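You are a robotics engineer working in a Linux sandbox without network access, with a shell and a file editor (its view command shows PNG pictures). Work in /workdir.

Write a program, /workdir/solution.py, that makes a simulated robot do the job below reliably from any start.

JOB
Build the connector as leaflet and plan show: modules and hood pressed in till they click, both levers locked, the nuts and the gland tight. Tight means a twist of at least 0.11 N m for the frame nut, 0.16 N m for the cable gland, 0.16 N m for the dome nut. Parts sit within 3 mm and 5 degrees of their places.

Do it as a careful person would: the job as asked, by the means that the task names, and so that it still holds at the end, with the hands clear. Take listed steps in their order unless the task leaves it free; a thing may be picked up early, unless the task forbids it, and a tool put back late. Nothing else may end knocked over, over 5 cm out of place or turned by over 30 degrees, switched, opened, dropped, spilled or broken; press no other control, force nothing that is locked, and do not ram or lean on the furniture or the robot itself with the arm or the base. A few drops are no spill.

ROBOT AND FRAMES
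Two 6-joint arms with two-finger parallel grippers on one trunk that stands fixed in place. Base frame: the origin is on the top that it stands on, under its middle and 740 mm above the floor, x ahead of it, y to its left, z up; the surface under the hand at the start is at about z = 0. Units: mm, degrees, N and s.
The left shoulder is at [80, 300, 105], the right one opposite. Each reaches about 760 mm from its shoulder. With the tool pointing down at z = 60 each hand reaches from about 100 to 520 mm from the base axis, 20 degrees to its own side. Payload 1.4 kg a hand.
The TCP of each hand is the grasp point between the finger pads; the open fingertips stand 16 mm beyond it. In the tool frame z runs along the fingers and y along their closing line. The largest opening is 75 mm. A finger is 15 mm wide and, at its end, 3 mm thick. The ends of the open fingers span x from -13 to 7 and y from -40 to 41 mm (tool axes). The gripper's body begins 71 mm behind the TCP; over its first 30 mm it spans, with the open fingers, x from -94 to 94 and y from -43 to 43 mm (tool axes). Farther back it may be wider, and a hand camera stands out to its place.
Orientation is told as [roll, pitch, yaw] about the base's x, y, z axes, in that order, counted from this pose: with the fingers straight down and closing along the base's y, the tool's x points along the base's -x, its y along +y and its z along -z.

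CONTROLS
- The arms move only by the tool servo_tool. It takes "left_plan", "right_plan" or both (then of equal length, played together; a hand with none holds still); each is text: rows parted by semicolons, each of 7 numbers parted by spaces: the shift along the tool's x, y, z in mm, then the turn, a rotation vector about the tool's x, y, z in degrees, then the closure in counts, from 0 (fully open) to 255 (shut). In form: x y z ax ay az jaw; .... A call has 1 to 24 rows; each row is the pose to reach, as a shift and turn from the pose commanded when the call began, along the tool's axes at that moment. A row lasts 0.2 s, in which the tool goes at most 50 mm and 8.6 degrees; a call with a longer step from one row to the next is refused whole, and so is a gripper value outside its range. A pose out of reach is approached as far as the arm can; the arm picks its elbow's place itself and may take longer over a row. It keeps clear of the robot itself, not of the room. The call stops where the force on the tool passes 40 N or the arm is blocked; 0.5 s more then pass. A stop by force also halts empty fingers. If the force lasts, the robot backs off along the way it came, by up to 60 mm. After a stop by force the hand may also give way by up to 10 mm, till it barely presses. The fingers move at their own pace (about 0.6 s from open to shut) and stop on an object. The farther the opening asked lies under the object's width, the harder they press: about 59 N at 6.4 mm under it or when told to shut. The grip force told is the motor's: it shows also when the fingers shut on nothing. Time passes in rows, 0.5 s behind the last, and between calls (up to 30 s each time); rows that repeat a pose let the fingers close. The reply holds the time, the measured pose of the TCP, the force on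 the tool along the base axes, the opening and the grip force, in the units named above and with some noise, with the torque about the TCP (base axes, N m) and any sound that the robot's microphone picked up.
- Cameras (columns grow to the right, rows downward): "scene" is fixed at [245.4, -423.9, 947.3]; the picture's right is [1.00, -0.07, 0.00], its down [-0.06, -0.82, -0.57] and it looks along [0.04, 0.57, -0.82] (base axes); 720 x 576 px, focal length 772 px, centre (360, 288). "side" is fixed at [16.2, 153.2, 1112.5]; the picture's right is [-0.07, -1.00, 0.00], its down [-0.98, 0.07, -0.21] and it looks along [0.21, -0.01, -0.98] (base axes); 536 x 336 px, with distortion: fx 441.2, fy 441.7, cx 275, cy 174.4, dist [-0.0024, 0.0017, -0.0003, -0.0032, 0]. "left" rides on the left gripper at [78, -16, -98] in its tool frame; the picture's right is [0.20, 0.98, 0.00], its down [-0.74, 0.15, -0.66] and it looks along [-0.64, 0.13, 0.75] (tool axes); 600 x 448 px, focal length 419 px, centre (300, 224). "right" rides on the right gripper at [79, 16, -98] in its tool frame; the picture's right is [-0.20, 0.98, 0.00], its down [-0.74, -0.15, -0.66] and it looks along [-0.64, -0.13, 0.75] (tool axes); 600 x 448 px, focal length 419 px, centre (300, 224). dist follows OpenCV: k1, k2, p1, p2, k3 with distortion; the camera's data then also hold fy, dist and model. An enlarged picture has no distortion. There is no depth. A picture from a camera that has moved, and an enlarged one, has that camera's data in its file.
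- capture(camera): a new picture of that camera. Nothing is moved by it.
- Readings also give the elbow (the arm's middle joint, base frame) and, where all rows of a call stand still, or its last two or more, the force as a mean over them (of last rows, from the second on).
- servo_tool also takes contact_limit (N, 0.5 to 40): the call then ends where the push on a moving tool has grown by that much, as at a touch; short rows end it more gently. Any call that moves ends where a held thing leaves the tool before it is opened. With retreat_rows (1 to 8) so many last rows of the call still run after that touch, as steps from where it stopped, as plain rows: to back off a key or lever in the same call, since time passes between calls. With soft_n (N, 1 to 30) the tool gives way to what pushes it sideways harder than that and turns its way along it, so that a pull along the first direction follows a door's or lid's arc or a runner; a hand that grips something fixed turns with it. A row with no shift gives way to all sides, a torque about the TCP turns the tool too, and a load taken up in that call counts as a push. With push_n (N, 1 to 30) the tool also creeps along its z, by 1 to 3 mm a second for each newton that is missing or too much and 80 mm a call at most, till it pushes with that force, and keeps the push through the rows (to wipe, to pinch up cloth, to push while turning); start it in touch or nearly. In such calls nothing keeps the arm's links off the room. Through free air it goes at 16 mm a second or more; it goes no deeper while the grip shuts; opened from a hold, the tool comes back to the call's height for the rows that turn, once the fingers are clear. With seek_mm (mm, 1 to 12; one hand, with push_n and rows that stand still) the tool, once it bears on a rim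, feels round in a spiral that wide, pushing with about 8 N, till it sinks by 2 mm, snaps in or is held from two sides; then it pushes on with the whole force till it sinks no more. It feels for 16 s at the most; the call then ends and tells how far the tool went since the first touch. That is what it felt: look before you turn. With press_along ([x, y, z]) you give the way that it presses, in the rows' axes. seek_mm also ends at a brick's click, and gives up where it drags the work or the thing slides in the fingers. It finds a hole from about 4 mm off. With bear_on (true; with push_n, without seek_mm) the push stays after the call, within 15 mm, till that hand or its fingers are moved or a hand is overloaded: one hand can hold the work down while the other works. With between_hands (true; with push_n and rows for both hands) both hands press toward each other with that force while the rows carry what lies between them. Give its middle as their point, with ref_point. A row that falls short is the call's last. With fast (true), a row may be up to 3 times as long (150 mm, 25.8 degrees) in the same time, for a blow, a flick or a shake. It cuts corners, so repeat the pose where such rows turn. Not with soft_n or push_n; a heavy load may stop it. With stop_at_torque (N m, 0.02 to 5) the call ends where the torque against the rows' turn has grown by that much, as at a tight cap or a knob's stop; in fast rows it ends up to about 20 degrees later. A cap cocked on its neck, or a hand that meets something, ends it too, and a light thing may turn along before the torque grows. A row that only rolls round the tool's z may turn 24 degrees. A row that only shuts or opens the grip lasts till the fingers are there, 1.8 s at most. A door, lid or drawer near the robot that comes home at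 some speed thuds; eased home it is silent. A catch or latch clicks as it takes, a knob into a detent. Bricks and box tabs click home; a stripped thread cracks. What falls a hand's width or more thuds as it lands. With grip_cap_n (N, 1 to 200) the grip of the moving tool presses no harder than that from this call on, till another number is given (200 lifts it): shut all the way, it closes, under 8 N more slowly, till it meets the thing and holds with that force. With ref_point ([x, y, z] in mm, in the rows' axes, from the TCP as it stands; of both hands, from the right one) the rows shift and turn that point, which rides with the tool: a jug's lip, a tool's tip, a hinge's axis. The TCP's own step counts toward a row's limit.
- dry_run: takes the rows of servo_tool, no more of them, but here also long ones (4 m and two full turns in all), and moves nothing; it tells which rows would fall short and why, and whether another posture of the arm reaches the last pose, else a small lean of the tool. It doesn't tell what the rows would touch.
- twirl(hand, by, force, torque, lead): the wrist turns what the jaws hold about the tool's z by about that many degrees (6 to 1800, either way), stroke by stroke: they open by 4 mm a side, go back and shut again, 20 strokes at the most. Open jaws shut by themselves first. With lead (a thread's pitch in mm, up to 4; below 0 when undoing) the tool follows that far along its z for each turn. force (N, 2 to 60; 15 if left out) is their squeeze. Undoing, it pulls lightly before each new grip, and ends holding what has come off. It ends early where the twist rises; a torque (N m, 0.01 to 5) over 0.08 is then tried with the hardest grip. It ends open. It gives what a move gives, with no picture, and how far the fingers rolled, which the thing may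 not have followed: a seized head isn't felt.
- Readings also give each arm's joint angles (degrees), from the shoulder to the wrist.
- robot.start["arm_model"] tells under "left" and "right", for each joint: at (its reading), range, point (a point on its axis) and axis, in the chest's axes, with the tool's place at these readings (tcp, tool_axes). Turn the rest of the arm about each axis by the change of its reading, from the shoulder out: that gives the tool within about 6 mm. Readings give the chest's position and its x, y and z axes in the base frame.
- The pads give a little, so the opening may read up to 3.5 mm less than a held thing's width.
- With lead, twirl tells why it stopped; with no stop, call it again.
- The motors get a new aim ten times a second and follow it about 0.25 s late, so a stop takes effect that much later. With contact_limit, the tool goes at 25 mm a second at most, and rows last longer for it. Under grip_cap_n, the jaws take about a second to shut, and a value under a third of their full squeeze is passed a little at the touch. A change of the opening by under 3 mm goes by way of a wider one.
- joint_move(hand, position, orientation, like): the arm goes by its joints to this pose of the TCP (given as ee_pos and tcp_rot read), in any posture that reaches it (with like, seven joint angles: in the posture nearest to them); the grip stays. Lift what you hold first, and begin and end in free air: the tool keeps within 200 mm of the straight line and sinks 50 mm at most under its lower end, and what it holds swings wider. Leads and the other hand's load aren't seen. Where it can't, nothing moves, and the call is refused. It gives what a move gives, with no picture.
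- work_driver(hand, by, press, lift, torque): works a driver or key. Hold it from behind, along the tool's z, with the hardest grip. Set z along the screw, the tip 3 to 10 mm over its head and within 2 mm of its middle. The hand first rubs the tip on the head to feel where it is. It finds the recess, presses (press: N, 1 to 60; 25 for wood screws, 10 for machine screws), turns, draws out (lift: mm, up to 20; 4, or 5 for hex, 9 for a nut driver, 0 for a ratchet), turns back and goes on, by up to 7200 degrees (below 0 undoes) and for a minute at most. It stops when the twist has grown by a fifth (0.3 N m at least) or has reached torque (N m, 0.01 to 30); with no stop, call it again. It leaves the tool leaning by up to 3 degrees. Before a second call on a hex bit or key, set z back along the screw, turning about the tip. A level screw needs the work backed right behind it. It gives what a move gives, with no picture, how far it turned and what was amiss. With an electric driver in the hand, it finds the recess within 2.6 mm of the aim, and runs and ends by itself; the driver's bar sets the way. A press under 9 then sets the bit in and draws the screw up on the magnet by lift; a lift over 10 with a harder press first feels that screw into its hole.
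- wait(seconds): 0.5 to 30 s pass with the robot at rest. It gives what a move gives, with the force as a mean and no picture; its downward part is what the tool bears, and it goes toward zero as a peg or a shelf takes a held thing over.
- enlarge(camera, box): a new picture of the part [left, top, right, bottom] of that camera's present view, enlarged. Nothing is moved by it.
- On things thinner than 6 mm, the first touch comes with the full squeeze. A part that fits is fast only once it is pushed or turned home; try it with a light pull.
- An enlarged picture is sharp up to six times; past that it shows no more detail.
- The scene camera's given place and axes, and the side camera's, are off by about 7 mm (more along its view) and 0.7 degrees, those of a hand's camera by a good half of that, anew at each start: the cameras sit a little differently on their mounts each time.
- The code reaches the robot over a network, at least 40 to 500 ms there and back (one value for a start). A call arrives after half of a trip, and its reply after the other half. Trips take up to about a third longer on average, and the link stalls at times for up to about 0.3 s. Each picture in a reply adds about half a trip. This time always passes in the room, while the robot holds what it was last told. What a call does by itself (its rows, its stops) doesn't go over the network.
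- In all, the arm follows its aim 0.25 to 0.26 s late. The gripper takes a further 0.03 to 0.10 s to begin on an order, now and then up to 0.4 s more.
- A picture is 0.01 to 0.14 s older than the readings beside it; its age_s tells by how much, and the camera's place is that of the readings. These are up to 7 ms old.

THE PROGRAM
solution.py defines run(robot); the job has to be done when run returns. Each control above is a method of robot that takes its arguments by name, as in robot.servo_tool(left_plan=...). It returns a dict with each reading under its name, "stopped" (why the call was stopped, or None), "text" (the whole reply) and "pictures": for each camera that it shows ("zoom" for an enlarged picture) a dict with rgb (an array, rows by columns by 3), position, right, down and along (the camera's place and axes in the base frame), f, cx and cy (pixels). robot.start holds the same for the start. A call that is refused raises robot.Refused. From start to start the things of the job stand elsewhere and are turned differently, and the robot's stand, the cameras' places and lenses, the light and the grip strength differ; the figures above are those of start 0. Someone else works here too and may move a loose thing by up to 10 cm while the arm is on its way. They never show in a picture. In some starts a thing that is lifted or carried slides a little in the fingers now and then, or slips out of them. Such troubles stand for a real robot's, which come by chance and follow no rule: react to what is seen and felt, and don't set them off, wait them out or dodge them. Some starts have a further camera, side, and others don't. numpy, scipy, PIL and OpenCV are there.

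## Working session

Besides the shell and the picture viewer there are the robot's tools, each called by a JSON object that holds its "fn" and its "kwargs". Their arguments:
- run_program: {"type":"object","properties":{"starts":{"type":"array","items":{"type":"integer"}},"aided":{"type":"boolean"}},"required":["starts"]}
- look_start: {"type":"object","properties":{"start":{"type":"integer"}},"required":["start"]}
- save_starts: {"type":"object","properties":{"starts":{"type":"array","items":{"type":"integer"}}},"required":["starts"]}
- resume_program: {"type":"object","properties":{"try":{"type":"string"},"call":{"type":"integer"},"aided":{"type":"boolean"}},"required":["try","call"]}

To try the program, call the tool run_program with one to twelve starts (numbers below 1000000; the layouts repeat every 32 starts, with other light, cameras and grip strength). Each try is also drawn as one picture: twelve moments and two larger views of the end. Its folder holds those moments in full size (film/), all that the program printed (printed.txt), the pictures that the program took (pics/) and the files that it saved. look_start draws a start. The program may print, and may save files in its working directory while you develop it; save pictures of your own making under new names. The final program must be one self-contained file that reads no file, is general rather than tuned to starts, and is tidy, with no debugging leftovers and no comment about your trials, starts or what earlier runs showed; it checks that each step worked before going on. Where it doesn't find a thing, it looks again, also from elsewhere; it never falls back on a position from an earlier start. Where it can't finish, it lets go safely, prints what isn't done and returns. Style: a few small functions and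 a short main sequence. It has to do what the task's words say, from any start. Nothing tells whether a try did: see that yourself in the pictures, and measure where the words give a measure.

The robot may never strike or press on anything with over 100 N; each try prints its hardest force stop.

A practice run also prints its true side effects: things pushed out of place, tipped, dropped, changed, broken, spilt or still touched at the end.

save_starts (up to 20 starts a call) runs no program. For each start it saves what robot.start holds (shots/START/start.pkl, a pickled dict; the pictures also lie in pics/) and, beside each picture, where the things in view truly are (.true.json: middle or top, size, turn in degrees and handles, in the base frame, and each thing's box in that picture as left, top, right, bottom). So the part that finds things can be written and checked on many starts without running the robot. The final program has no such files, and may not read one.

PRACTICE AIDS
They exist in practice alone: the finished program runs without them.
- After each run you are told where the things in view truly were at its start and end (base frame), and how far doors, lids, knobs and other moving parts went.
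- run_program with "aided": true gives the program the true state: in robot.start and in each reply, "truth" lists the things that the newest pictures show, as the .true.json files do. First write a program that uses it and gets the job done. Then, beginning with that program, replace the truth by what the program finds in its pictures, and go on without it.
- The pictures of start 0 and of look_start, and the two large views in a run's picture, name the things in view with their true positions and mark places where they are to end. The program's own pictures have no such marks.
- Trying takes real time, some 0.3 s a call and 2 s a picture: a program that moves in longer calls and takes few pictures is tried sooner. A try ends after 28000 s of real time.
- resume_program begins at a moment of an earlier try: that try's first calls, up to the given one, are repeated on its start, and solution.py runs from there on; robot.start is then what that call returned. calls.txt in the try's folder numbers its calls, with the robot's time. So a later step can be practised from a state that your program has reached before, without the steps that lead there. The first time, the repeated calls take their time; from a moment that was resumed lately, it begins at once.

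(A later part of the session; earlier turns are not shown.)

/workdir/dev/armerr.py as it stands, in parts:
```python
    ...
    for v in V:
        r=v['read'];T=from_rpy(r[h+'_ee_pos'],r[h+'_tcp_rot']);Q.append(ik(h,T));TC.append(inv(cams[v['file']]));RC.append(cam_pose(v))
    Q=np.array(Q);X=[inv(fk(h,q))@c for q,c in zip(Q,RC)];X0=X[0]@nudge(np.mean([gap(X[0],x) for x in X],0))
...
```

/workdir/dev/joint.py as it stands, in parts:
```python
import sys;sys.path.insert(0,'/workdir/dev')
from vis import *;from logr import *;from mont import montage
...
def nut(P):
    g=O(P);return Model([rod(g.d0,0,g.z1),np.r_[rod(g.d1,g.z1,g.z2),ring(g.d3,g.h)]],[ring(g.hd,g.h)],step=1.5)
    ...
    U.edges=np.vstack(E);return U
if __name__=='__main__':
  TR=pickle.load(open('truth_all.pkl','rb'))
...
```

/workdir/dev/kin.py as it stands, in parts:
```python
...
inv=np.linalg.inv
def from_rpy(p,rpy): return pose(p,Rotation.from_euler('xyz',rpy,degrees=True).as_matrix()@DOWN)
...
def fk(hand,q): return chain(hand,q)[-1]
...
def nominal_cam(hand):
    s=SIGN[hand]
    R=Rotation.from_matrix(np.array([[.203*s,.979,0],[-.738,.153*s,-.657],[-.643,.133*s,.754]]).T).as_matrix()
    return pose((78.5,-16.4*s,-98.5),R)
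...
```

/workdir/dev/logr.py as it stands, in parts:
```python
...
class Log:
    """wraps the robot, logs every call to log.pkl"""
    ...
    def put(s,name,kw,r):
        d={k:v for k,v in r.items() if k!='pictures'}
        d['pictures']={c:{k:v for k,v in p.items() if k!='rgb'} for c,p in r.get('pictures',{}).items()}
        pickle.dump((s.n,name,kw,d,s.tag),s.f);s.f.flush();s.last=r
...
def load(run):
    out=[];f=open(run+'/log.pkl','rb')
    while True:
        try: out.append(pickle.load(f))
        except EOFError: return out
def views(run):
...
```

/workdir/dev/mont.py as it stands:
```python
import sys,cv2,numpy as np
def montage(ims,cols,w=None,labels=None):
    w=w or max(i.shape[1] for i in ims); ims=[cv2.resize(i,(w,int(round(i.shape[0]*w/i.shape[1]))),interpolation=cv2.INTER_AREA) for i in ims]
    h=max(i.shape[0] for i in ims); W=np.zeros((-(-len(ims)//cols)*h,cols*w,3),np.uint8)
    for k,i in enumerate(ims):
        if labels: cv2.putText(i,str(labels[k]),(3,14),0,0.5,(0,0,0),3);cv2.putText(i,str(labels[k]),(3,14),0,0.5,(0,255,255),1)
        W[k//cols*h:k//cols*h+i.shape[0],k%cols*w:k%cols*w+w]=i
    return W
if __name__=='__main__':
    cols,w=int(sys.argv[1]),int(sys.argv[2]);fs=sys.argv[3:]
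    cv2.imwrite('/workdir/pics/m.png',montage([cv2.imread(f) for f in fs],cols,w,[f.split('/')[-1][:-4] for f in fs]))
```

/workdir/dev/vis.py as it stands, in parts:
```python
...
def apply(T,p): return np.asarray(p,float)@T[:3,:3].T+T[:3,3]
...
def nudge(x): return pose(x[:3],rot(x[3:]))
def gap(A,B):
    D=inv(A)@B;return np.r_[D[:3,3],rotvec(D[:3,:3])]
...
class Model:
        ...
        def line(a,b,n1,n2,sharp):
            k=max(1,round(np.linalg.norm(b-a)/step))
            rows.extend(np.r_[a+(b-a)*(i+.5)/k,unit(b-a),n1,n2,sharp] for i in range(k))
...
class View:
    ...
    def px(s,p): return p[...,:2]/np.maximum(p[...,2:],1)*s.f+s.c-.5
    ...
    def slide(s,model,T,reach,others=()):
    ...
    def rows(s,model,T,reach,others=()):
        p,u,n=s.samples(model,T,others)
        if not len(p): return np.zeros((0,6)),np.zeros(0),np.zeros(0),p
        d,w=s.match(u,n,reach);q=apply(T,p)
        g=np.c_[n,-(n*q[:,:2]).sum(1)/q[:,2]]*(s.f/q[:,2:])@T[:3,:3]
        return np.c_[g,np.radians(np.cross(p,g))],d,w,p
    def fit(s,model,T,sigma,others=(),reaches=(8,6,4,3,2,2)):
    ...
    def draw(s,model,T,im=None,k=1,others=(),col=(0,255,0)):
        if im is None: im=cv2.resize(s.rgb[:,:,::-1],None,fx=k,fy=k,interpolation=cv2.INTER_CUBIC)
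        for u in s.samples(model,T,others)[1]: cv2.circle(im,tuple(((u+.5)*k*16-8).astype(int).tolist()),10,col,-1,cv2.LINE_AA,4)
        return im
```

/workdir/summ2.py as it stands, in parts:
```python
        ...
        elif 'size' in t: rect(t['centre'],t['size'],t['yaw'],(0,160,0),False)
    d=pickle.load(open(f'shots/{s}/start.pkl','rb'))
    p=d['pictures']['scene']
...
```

View /workdir/pics/m.png

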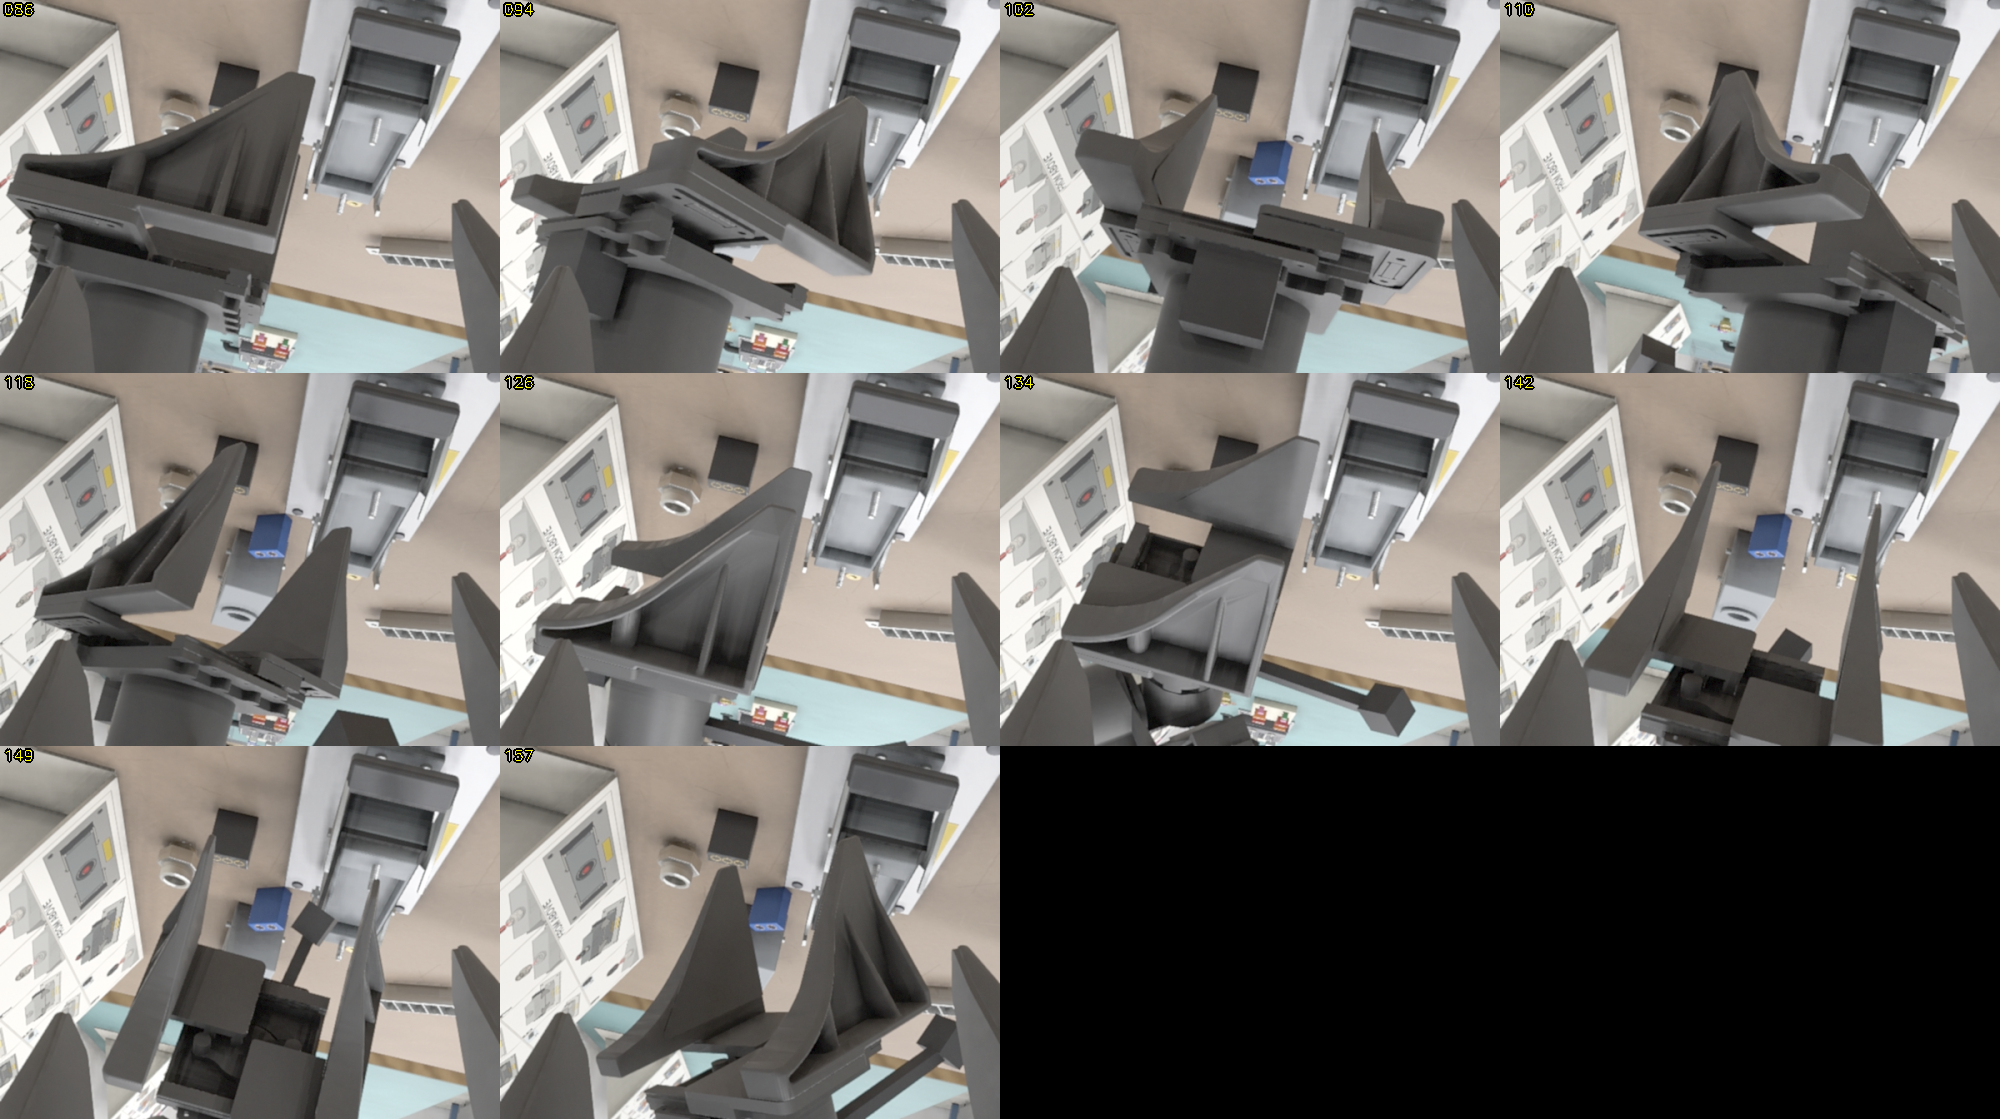

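```bash
cd /workdir; cat > dev/fit_finger.py <<'E'
import sys;sys.path.insert(0,'/workdir/dev')
from joint import *
P0=dict(z0=16,f0=6.5,b0=-5,o0=2.8,i0=0,z1=-5,f1=6.5,b1=-22,o1=7,i1=0,z2=-45,f2=6.5,b2=-60,o2=22,i2=0.5)
def fingers(P,w):
    S=[]
    for s in (1,-1):
        L=[np.array([[P[x+k],s*(w/2+P[y+k]),P['z'+k]] for x in 'fb' for y in 'io']) for k in '012']
        S+=[np.r_[L[0],L[1]],np.r_[L[1],L[2]]]
    M=Model(S,step=1.5);e=M.edges;e[:,12]=0;M.edges=e[(np.abs(e[:,5])>.1)|(e[:,2]>10)];return M
if __name__=='__main__':
  VS=[]
  for s in range(32):
    d=pickle.load(open(f'shots/{s}/start.pkl','rb'))
    for h in ('left','right'):
        w=View(d['pictures'][h]);w.key=(s,h);w.w=75;w.X=inv(w.T)@from_rpy(d[h+'_ee_pos'],d[h+'_tcp_rot']);VS.append(w)
  for v in views('runs/009_start2'):
    if v['tag']=='own': w=View(rgb(v));w.key=(2,v['cam']);w.w=v['read'][v['cam']+'_grip_width'];VS.append(w)
  X0={w.key:w.X for w in VS[:64]};X=dict(X0);P=dict(P0)
  if os.path.exists('dev/finger.pkl'): P,X=pickle.load(open('dev/finger.pkl','rb'))
  else:
    for w in VS[:64]: M=fingers(P,75);X[w.key]=w.fit(M,w.slide(M,w.X,25)[1],[3,3,3,.4,.4,.4],reaches=(12,10,8))[0];w._resp=None
  keys=list(X);n0=len(P);N=n0+6*len(keys)
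  for reach in eval(sys.argv[1]):
    H=np.zeros((N,N));g=np.zeros(N);res=[];cache={}
    for w in VS:
        if w.w not in cache:
            M=fingers(P,w.w);e=M.edges;dd=[]
            for p in P:
                e2=fingers({**P,p:P[p]+.01},w.w).edges;d=(e2[cKDTree(e2[:,:3]).query(e[:,:3])[1],:3]-e[:,:3])/.01;d[np.abs(d).max(1)>4]=0;dd.append(d)
            cache[w.w]=M,cKDTree(e[:,:3]),dd
        M,tr,dd=cache[w.w];J,d,w0,p=w.rows(M,X[w.key],reach);ix=tr.query(p)[1]
        A=np.c_[np.array([(a[ix]*J[:,:3]).sum(1) for a in dd]).T,J];ci=n0+6*keys.index(w.key);col=np.r_[:n0,ci:ci+6]
        ww=w0/(1+(d/(.4*reach))**2)**2;H[np.ix_(col,col)]+=A.T*ww@A;g[col]+=A.T*ww@d;res+=list(np.abs(d[w0>.5]))
    for i,k in enumerate(keys):
        a=n0+6*i;W=3/np.array([3,3,3,.4,.4,.4])**2;H[a:a+6,a:a+6]+=np.diag(W);g[a:a+6]-=W*gap(X0[k],X[k])
    for p in ('i0','z2'): i=list(P).index(p);H[i,i]+=1e6
    x=np.linalg.solve(H+np.eye(N)*.05,g)
    for p,d in zip(P,x): P[p]+=np.clip(d,-2,2)
    for i,k in enumerate(keys): X[k]=X[k]@nudge(x[n0+6*i:n0+6*i+6])
    print(reach,round(np.median(res),2),end='; ')
  pickle.dump((P,X),open('dev/finger.pkl','wb'));print({p:round(float(v),2) for p,v in P.items()})
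  for h in ('left','right'):
    G=np.array([gap(X0[k],X[k]) for k in keys if k[1]==h]);print(G.mean(0),G.std(0),np.abs(G).max(0))
    G=np.array([gap(inv(nominal_cam(h)),X[k]) for k in keys if k[1]==h]);print(' vs nominal',G.mean(0),G.std(0))
  ims=[]
  for w in (VS[0],VS[66],VS[76]):
    w.rgb=(255*(w.rgb/255.)**.6).astype(np.uint8);ims.append(w.draw(fingers(P,w.w),X[w.key],k=2)[230:,:1100])
  cv2.imwrite('pics/m.png',montage(ims,3,700))
E
time python3 dev/fit_finger.py "[14,12,12,10,10,8,8,6,6,5,4,4,3,3,3,2,2]"
```

```text
14 1.25; 12 1.46; 12 0.7; 10 0.31; 10 0.18; 8 0.17; 8 0.16; 6 0.15; 6 0.18; 5 0.14; 4 0.14; 4 0.14; 3 0.14; 3 0.13; 3 0.13; 2 0.13; 2 0.15; {'z0': 14.49, 'f0': 6.31, 'b0': -5.86, 'o0': 2.81, 'i0': -0.0, 'z1': -12.38, 'f1': 6.34, 'b1': -29.24, 'o1': 7.6, 'i1': 0.81, 'z2': -45.0, 'f2': 6.41, 'b2': -58.85, 'o2': 21.17, 'i2': 2.98}
[-0.02 -0.12  0.63 -0.03 -0.03 -0.01] [3.14 2.58 4.04 0.21 0.19 0.17] [6.61 5.48 9.76 0.46 0.47 0.42]
 vs nominal [-0.17 -0.15 -0.32 -0.03 -0.06 -0.02] [3.11 2.3  3.94 0.2  0.21 0.15]
[ 0.08 -0.24 -0.62  0.01  0.04 -0.03] [2.95 2.15 2.46 0.22 0.15 0.2 ] [6.01 4.96 8.19 0.65 0.49 0.61]
 vs nominal [-0.18 -0.15  0.28  0.01  0.   -0.04] [2.84 2.19 2.46 0.23 0.16 0.2 ]
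real	2m27.284s
user	2m21.718s
sys	0m5.305s
```

View /workdir/pics/m.png

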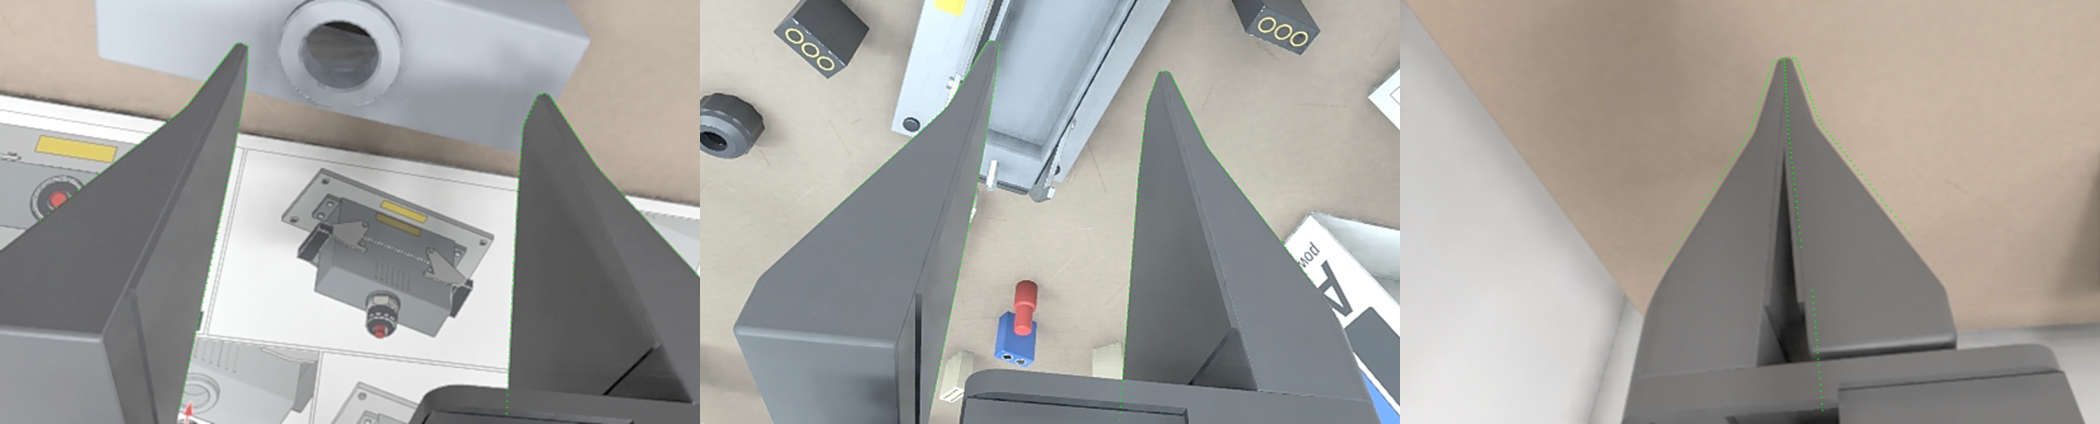

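```bash
cd /workdir
cat > solution.py <<'E'
import sys,os,pickle,time
sys.path.insert(0,'/workdir/dev')
from vis import *
from logr import *
def run(robot):
    robot=Log(robot);sys.stdout=open('dbg.txt','w')
    def q_now(h): return np.array(robot.r_last[h+'_joint angles'])[[0,1,3,4,5,6]]
    robot.r_last=robot.start
    def go(h,q,jaw=255):
        q0=q_now(h);A=fk(h,q0);n=2
        while True:
            P=[fk(h,q0+(np.array(q)-q0)*k/n) for k in range(n+1)];g=np.array([gap(a,b) for a,b in zip(P,P[1:])])
            if np.linalg.norm(g[:,:3],axis=1).max()<40 and np.linalg.norm(g[:,3:],axis=1).max()<8: break
            n+=1
        P+=[P[-1]]*2
        for k in range(0,len(P)-1,24):
            r=robot.servo_tool(**{h+'_plan':';'.join(' '.join('%.2f'%x for x in gap(P[k],p))+' %d'%jaw for p in P[k+1:k+25])});robot.r_last=r
            if r['stopped']: print(r['stopped'])
        print(h,q,q_now(h)-q)
    for h in ('left','right'): go(h,[0,5,75,87,90,0],0)
    for h in ('left','right'): robot.tag='fingers';robot.capture(camera=h)
    for h in ('left','right'): go(h,[-60,5,75,87,90,0])
    robot.tag='survey'
    for h in ('left','right'):
        for (j2,j4,j5,j6,j7),az in (((5,80,87,58,90),(-75,-42,-9,24,57)),((-15,95,87,90,0),(60,28,-4,-36,-68)),((5,80,87,122,-90),(-60,-30,0,30,60))):
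            for a in az:
                go(h,[a,j2,j4,j5,j6,j7]);robot.capture(camera=h)
        go(h,[-60,5,75,87,90,0])
E
python3 - <<'E'
import sys;sys.path.insert(0,'dev')
from vis import *
np.set_printoptions(precision=2,suppress=True)
for q in ([0,5,80,87,58,90],[0,-15,95,87,90,0],[0,5,80,87,122,-90],[60,5,80,87,122,-90],[57,5,80,87,58,90]):
    T=fk('left',q);C=T@nominal_cam('left');print(T[:3,3],C[:3,3],C[:3,2],C[:3,3]-C[:3,2]*C[2,3]/C[2,2])
E
```

```text
[368.53 174.56 259.27] [367.35 160.19 385.47] [ 0.    0.15 -0.99] [369.11 217.06   0.  ]
[253.71 300.   217.6 ] [155.07 283.6  295.91] [ 0.8   0.13 -0.59] [554.53 350.42   0.  ]
[368.53 425.44 259.27] [334.87 439.81 380.9 ] [ 0.27 -0.15 -0.95] [442.22 381.42   0.  ]
[322.9   95.53 259.27] [318.52 131.86 380.9 ] [ 0.01 -0.31 -0.95] [321.62   9.7    0.  ]
[122.83 -27.07 259.27] [110.14 -33.92 385.47] [ 0.12  0.08 -0.99] [158.8   -4.41   0.  ]
```

{"fn": "run_program", "kwargs": {"starts": [0]}}

```text
start 0: the program ran to its end; ended at 100 s after 70 calls; force stops 0; side effects: none; picture: runs/010_start0/film.png
truly, at the start (base frame, mm): module frame middle [271.0, 336.0, 11.0], turned -34.0 degrees; sealing bung middle [361.0, -91.0, 20.0], turned 99.0 degrees; frame nut middle [398.0, 579.0, 13.0], turned 142.0 degrees; frame nut middle [213.0, 476.0, 13.0], turned 178.0 degrees; power module middle [146.0, 21.0, 18.0], turned 179.0 degrees; air module middle [290.0, 4.0, 22.0], turned 175.0 degrees; signal module middle [388.0, 23.0, 18.0], turned 109.0 degrees; signal module middle [409.0, -208.0, 18.0], turned -29.0 degrees; air module middle [414.0, -101.0, 18.0], turned -96.0 degrees; power module middle [356.0, 88.0, 16.0], turned -6.0 degrees; connector hood middle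 [410.0, 281.0, 33.0], turned -93.0 degrees; cable gland middle [391.0, 83.0, 16.0], turned -78.0 degrees; dome nut middle [184.0, -231.0, 11.0], turned -156.0 degrees; left locking lever middle [283.0, 229.0, 41.0], turned to 35.0 degrees (shut 0.0, open 35.0); leaflet middle [593.0, 297.0, 133.0], turned -89.0 degrees; module holder middle [263.0, -115.0, 9.0], turned -90.0 degrees
truly, at the end (base frame, mm): module frame middle [271.0, 336.0, 11.0], turned -34.0 degrees; sealing bung middle [361.0, -91.0, 20.0], turned 99.0 degrees; frame nut middle [398.0, 579.0, 13.0], turned 142.0 degrees; frame nut middle [213.0, 476.0, 13.0], turned 178.0 degrees; power module middle [146.0, 21.0, 18.0], turned 179.0 degrees; air module middle [290.0, 4.0, 22.0], turned 175.0 degrees; signal module middle [388.0, 23.0, 18.0], turned 109.0 degrees; signal module middle [409.0, -208.0, 18.0], turned -29.0 degrees; air module middle [414.0, -101.0, 18.0], turned -96.0 degrees; power module middle [356.0, 88.0, 16.0], turned -6.0 degrees; connector hood middle [410.0, 281.0, 33.0], turned -93.0 degrees; cable gland middle [391.0, 83.0, 16.0], turned -78.0 degrees; dome nut middle [184.0, -231.0, 11.0], turned -156.0 degrees; left locking lever middle [283.0, 229.0, 41.0], turned to 35.0 degrees (shut 0.0, open 35.0); module holder middle [263.0, -115.0, 9.0], turned -90.0 degrees
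truly, parts that move: left locking lever turns from 0 (shut) to 35 (open) degrees: 35 at the start, 35 to 35 on the way, 35 at the end; right locking lever turns from 0 (shut) to 35 (open) degrees: 35 at the start, 35 to 35 on the way, 35 at the end
```

```bash
cd /workdir; d=$(ls -d runs/* | tail -1); cat $d/dbg.txt | cut -c1-200|head -12; python3 dev/mont.py 5 330 $(ls $d/pics/*left.png | tail -15) $(ls $d/pics/*right.png | tail -15)
```

```text
left [0, 5, 75, 87, 90, 0] [ 0.3  0.4 -0.1  0.   0.   0.2]
right [0, 5, 75, 87, 90, 0] [ 0.2  0.6 -0.9  0.5  0.   0.2]
left [-60, 5, 75, 87, 90, 0] [-0.4 -0.2  0.4 -0.4 -0.1 -0.4]
stopped in row 9 (right hand): the arm was blocked (forearm on something outside); the commanded pose is now the measured one
right [-60, 5, 75, 87, 90, 0] [13.3 -0.9  0.7  1.1  0.3 -0.4]
left [-75, 5, 80, 87, 58, 90] [ 0.3  0.1 -0.3  0.1  0.4  0.2]
left [-42, 5, 80, 87, 58, 90] [-0.4  0.3 -0.2  0.  -0.4 -0.1]
left [-9, 5, 80, 87, 58, 90] [ 0.2 -0.4  0.6 -0.3  0.1  0.1]
left [24, 5, 80, 87, 58, 90] [ 0.2  0.2 -0.8  0.2 -0.1  0.4]
left [57, 5, 80, 87, 58, 90] [ 0.  -0.2  0.9 -0.5  0.   0.2]
left [60, -15, 95, 87, 90, 0] [ 0.   0.1 -0.3  0.3  0.  -0.3]
left [28, -15, 95, 87, 90, 0] [ 0.2 -0.2  0.2  0.  -0.1  0.1]
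```

View /workdir/pics/m.png

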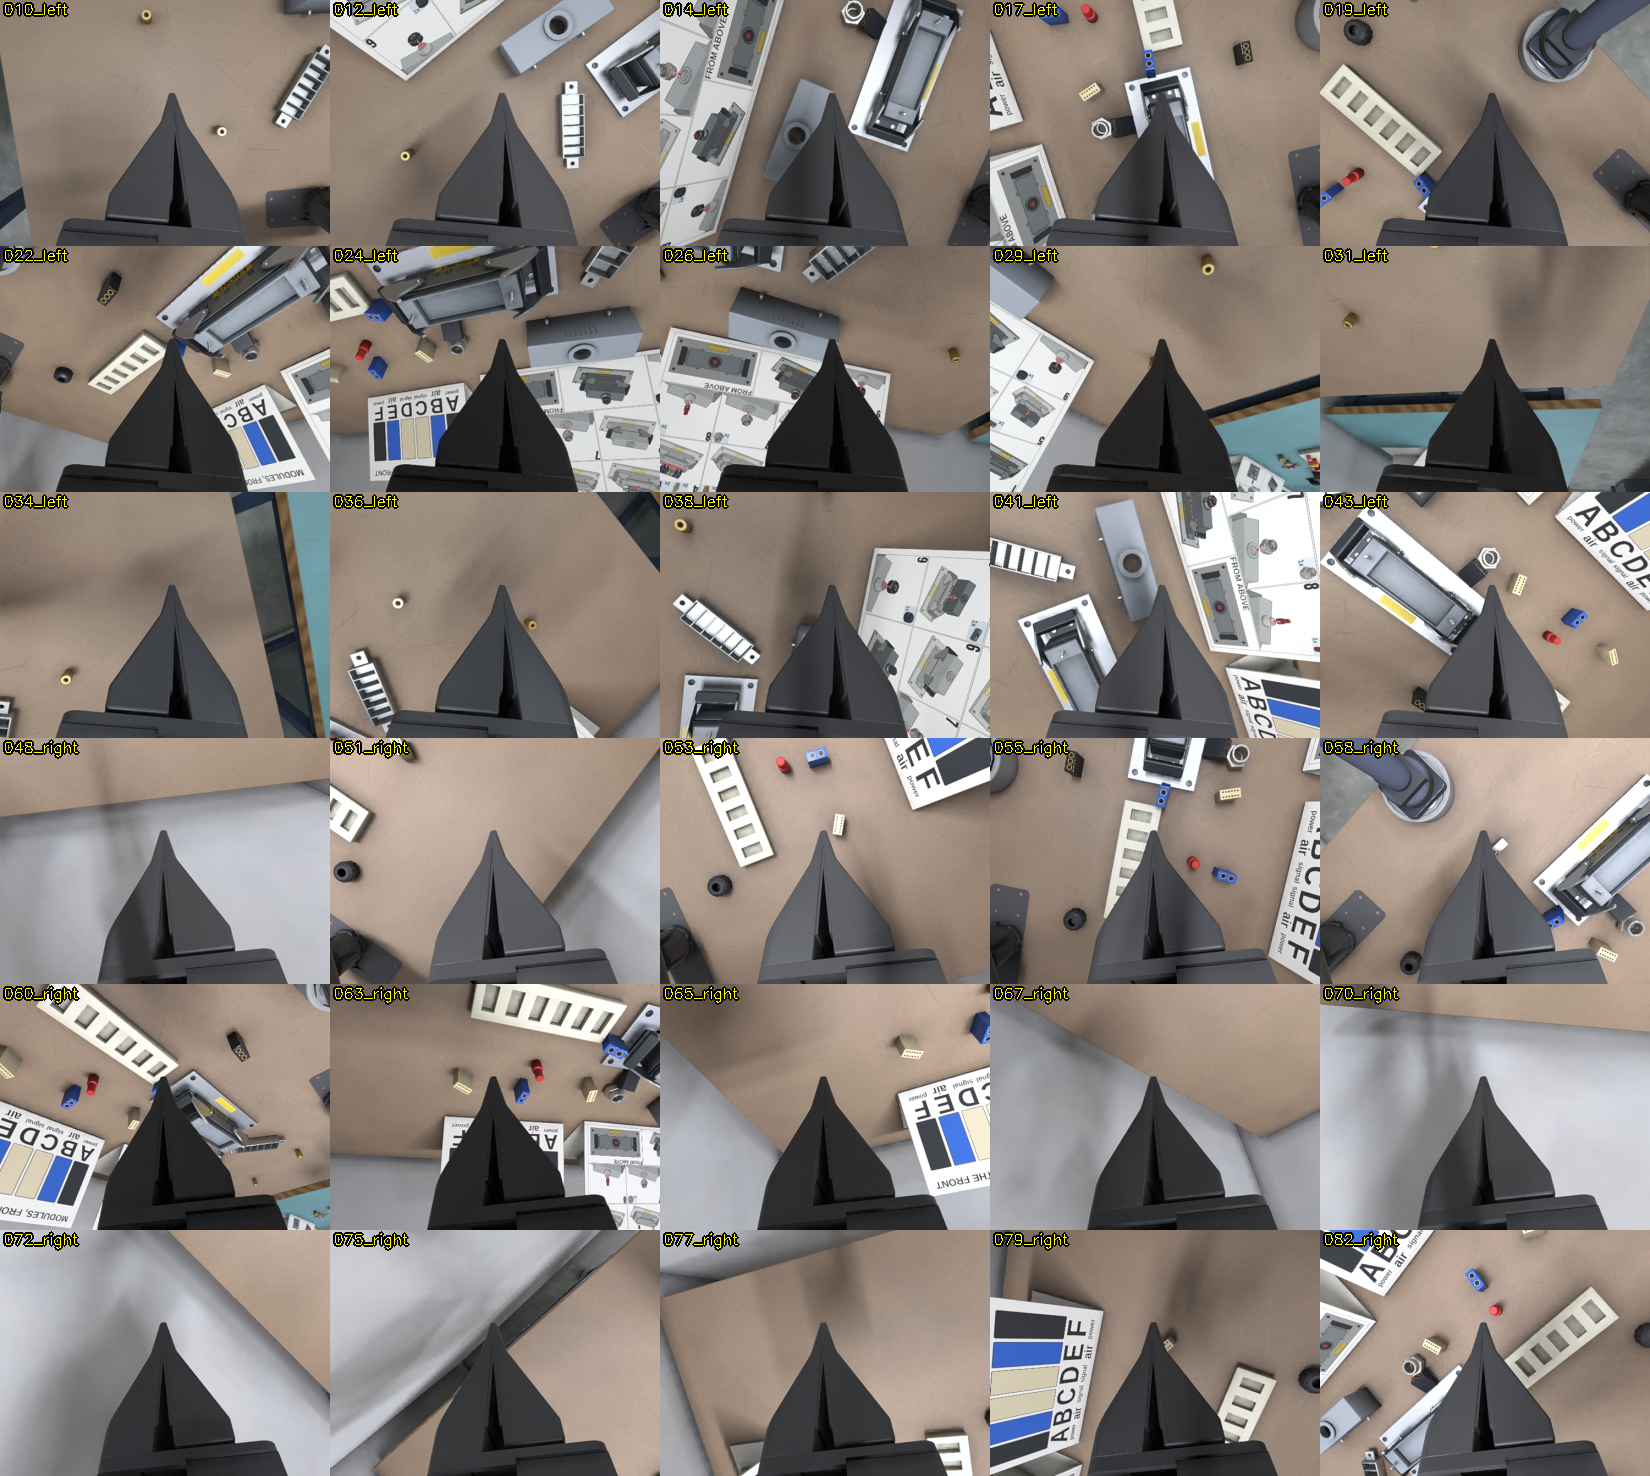

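```bash
cd /workdir; cat > dev/ortho.py <<'E'
import sys;sys.path.insert(0,'/workdir/dev')
from vis import *;from mont import montage
import pickle
BY={0:140,1:-10,2:190,3:-210,4:190,5:-10,6:90,7:-210,8:-10,9:290,10:290,11:-110,12:290,13:140,14:90,15:-218,16:190,17:-10,18:90,19:290,20:90,21:140,22:-210,23:190,24:-110,25:-10,26:-50,27:290,28:190,29:-10,30:-310,31:90}
if __name__=='__main__':
  ims=[];k=5.5
  for s in range(32):
    d=pickle.load(open(f'shots/{s}/start.pkl','rb'))
    xs=np.arange(950,-350,-k);ys=np.arange(1350,-1350,-k);G=np.stack([*np.meshgrid(xs,ys,indexing='ij'),np.zeros((len(xs),len(ys)))],-1);out=0
    for c in ('side','scene'):
        w=View(d['pictures'][c]);u=w.px(apply(inv(w.T),G)).astype(np.float32);im=cv2.remap(w.rgb[:,:,::-1].copy(),u[...,0],u[...,1],cv2.INTER_LINEAR);out=np.where(im.any(2)[...,None],im,out).astype(np.uint8)
    for y in range(-1200,1201,300): cv2.line(out,(int((1350-y)/k),0),(int((1350-y)/k),12),(0,0,255) if y else (0,255,0),2)
    for y in (300,-300): cv2.circle(out,(int((1350-y)/k),int(890/k)),4,(0,255,0),-1)
    ims.append(out)
  cv2.imwrite('pics/m.png',montage(ims,4,None,list(range(32))))
E
python3 dev/ortho.py
```

```text
(no output)
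```

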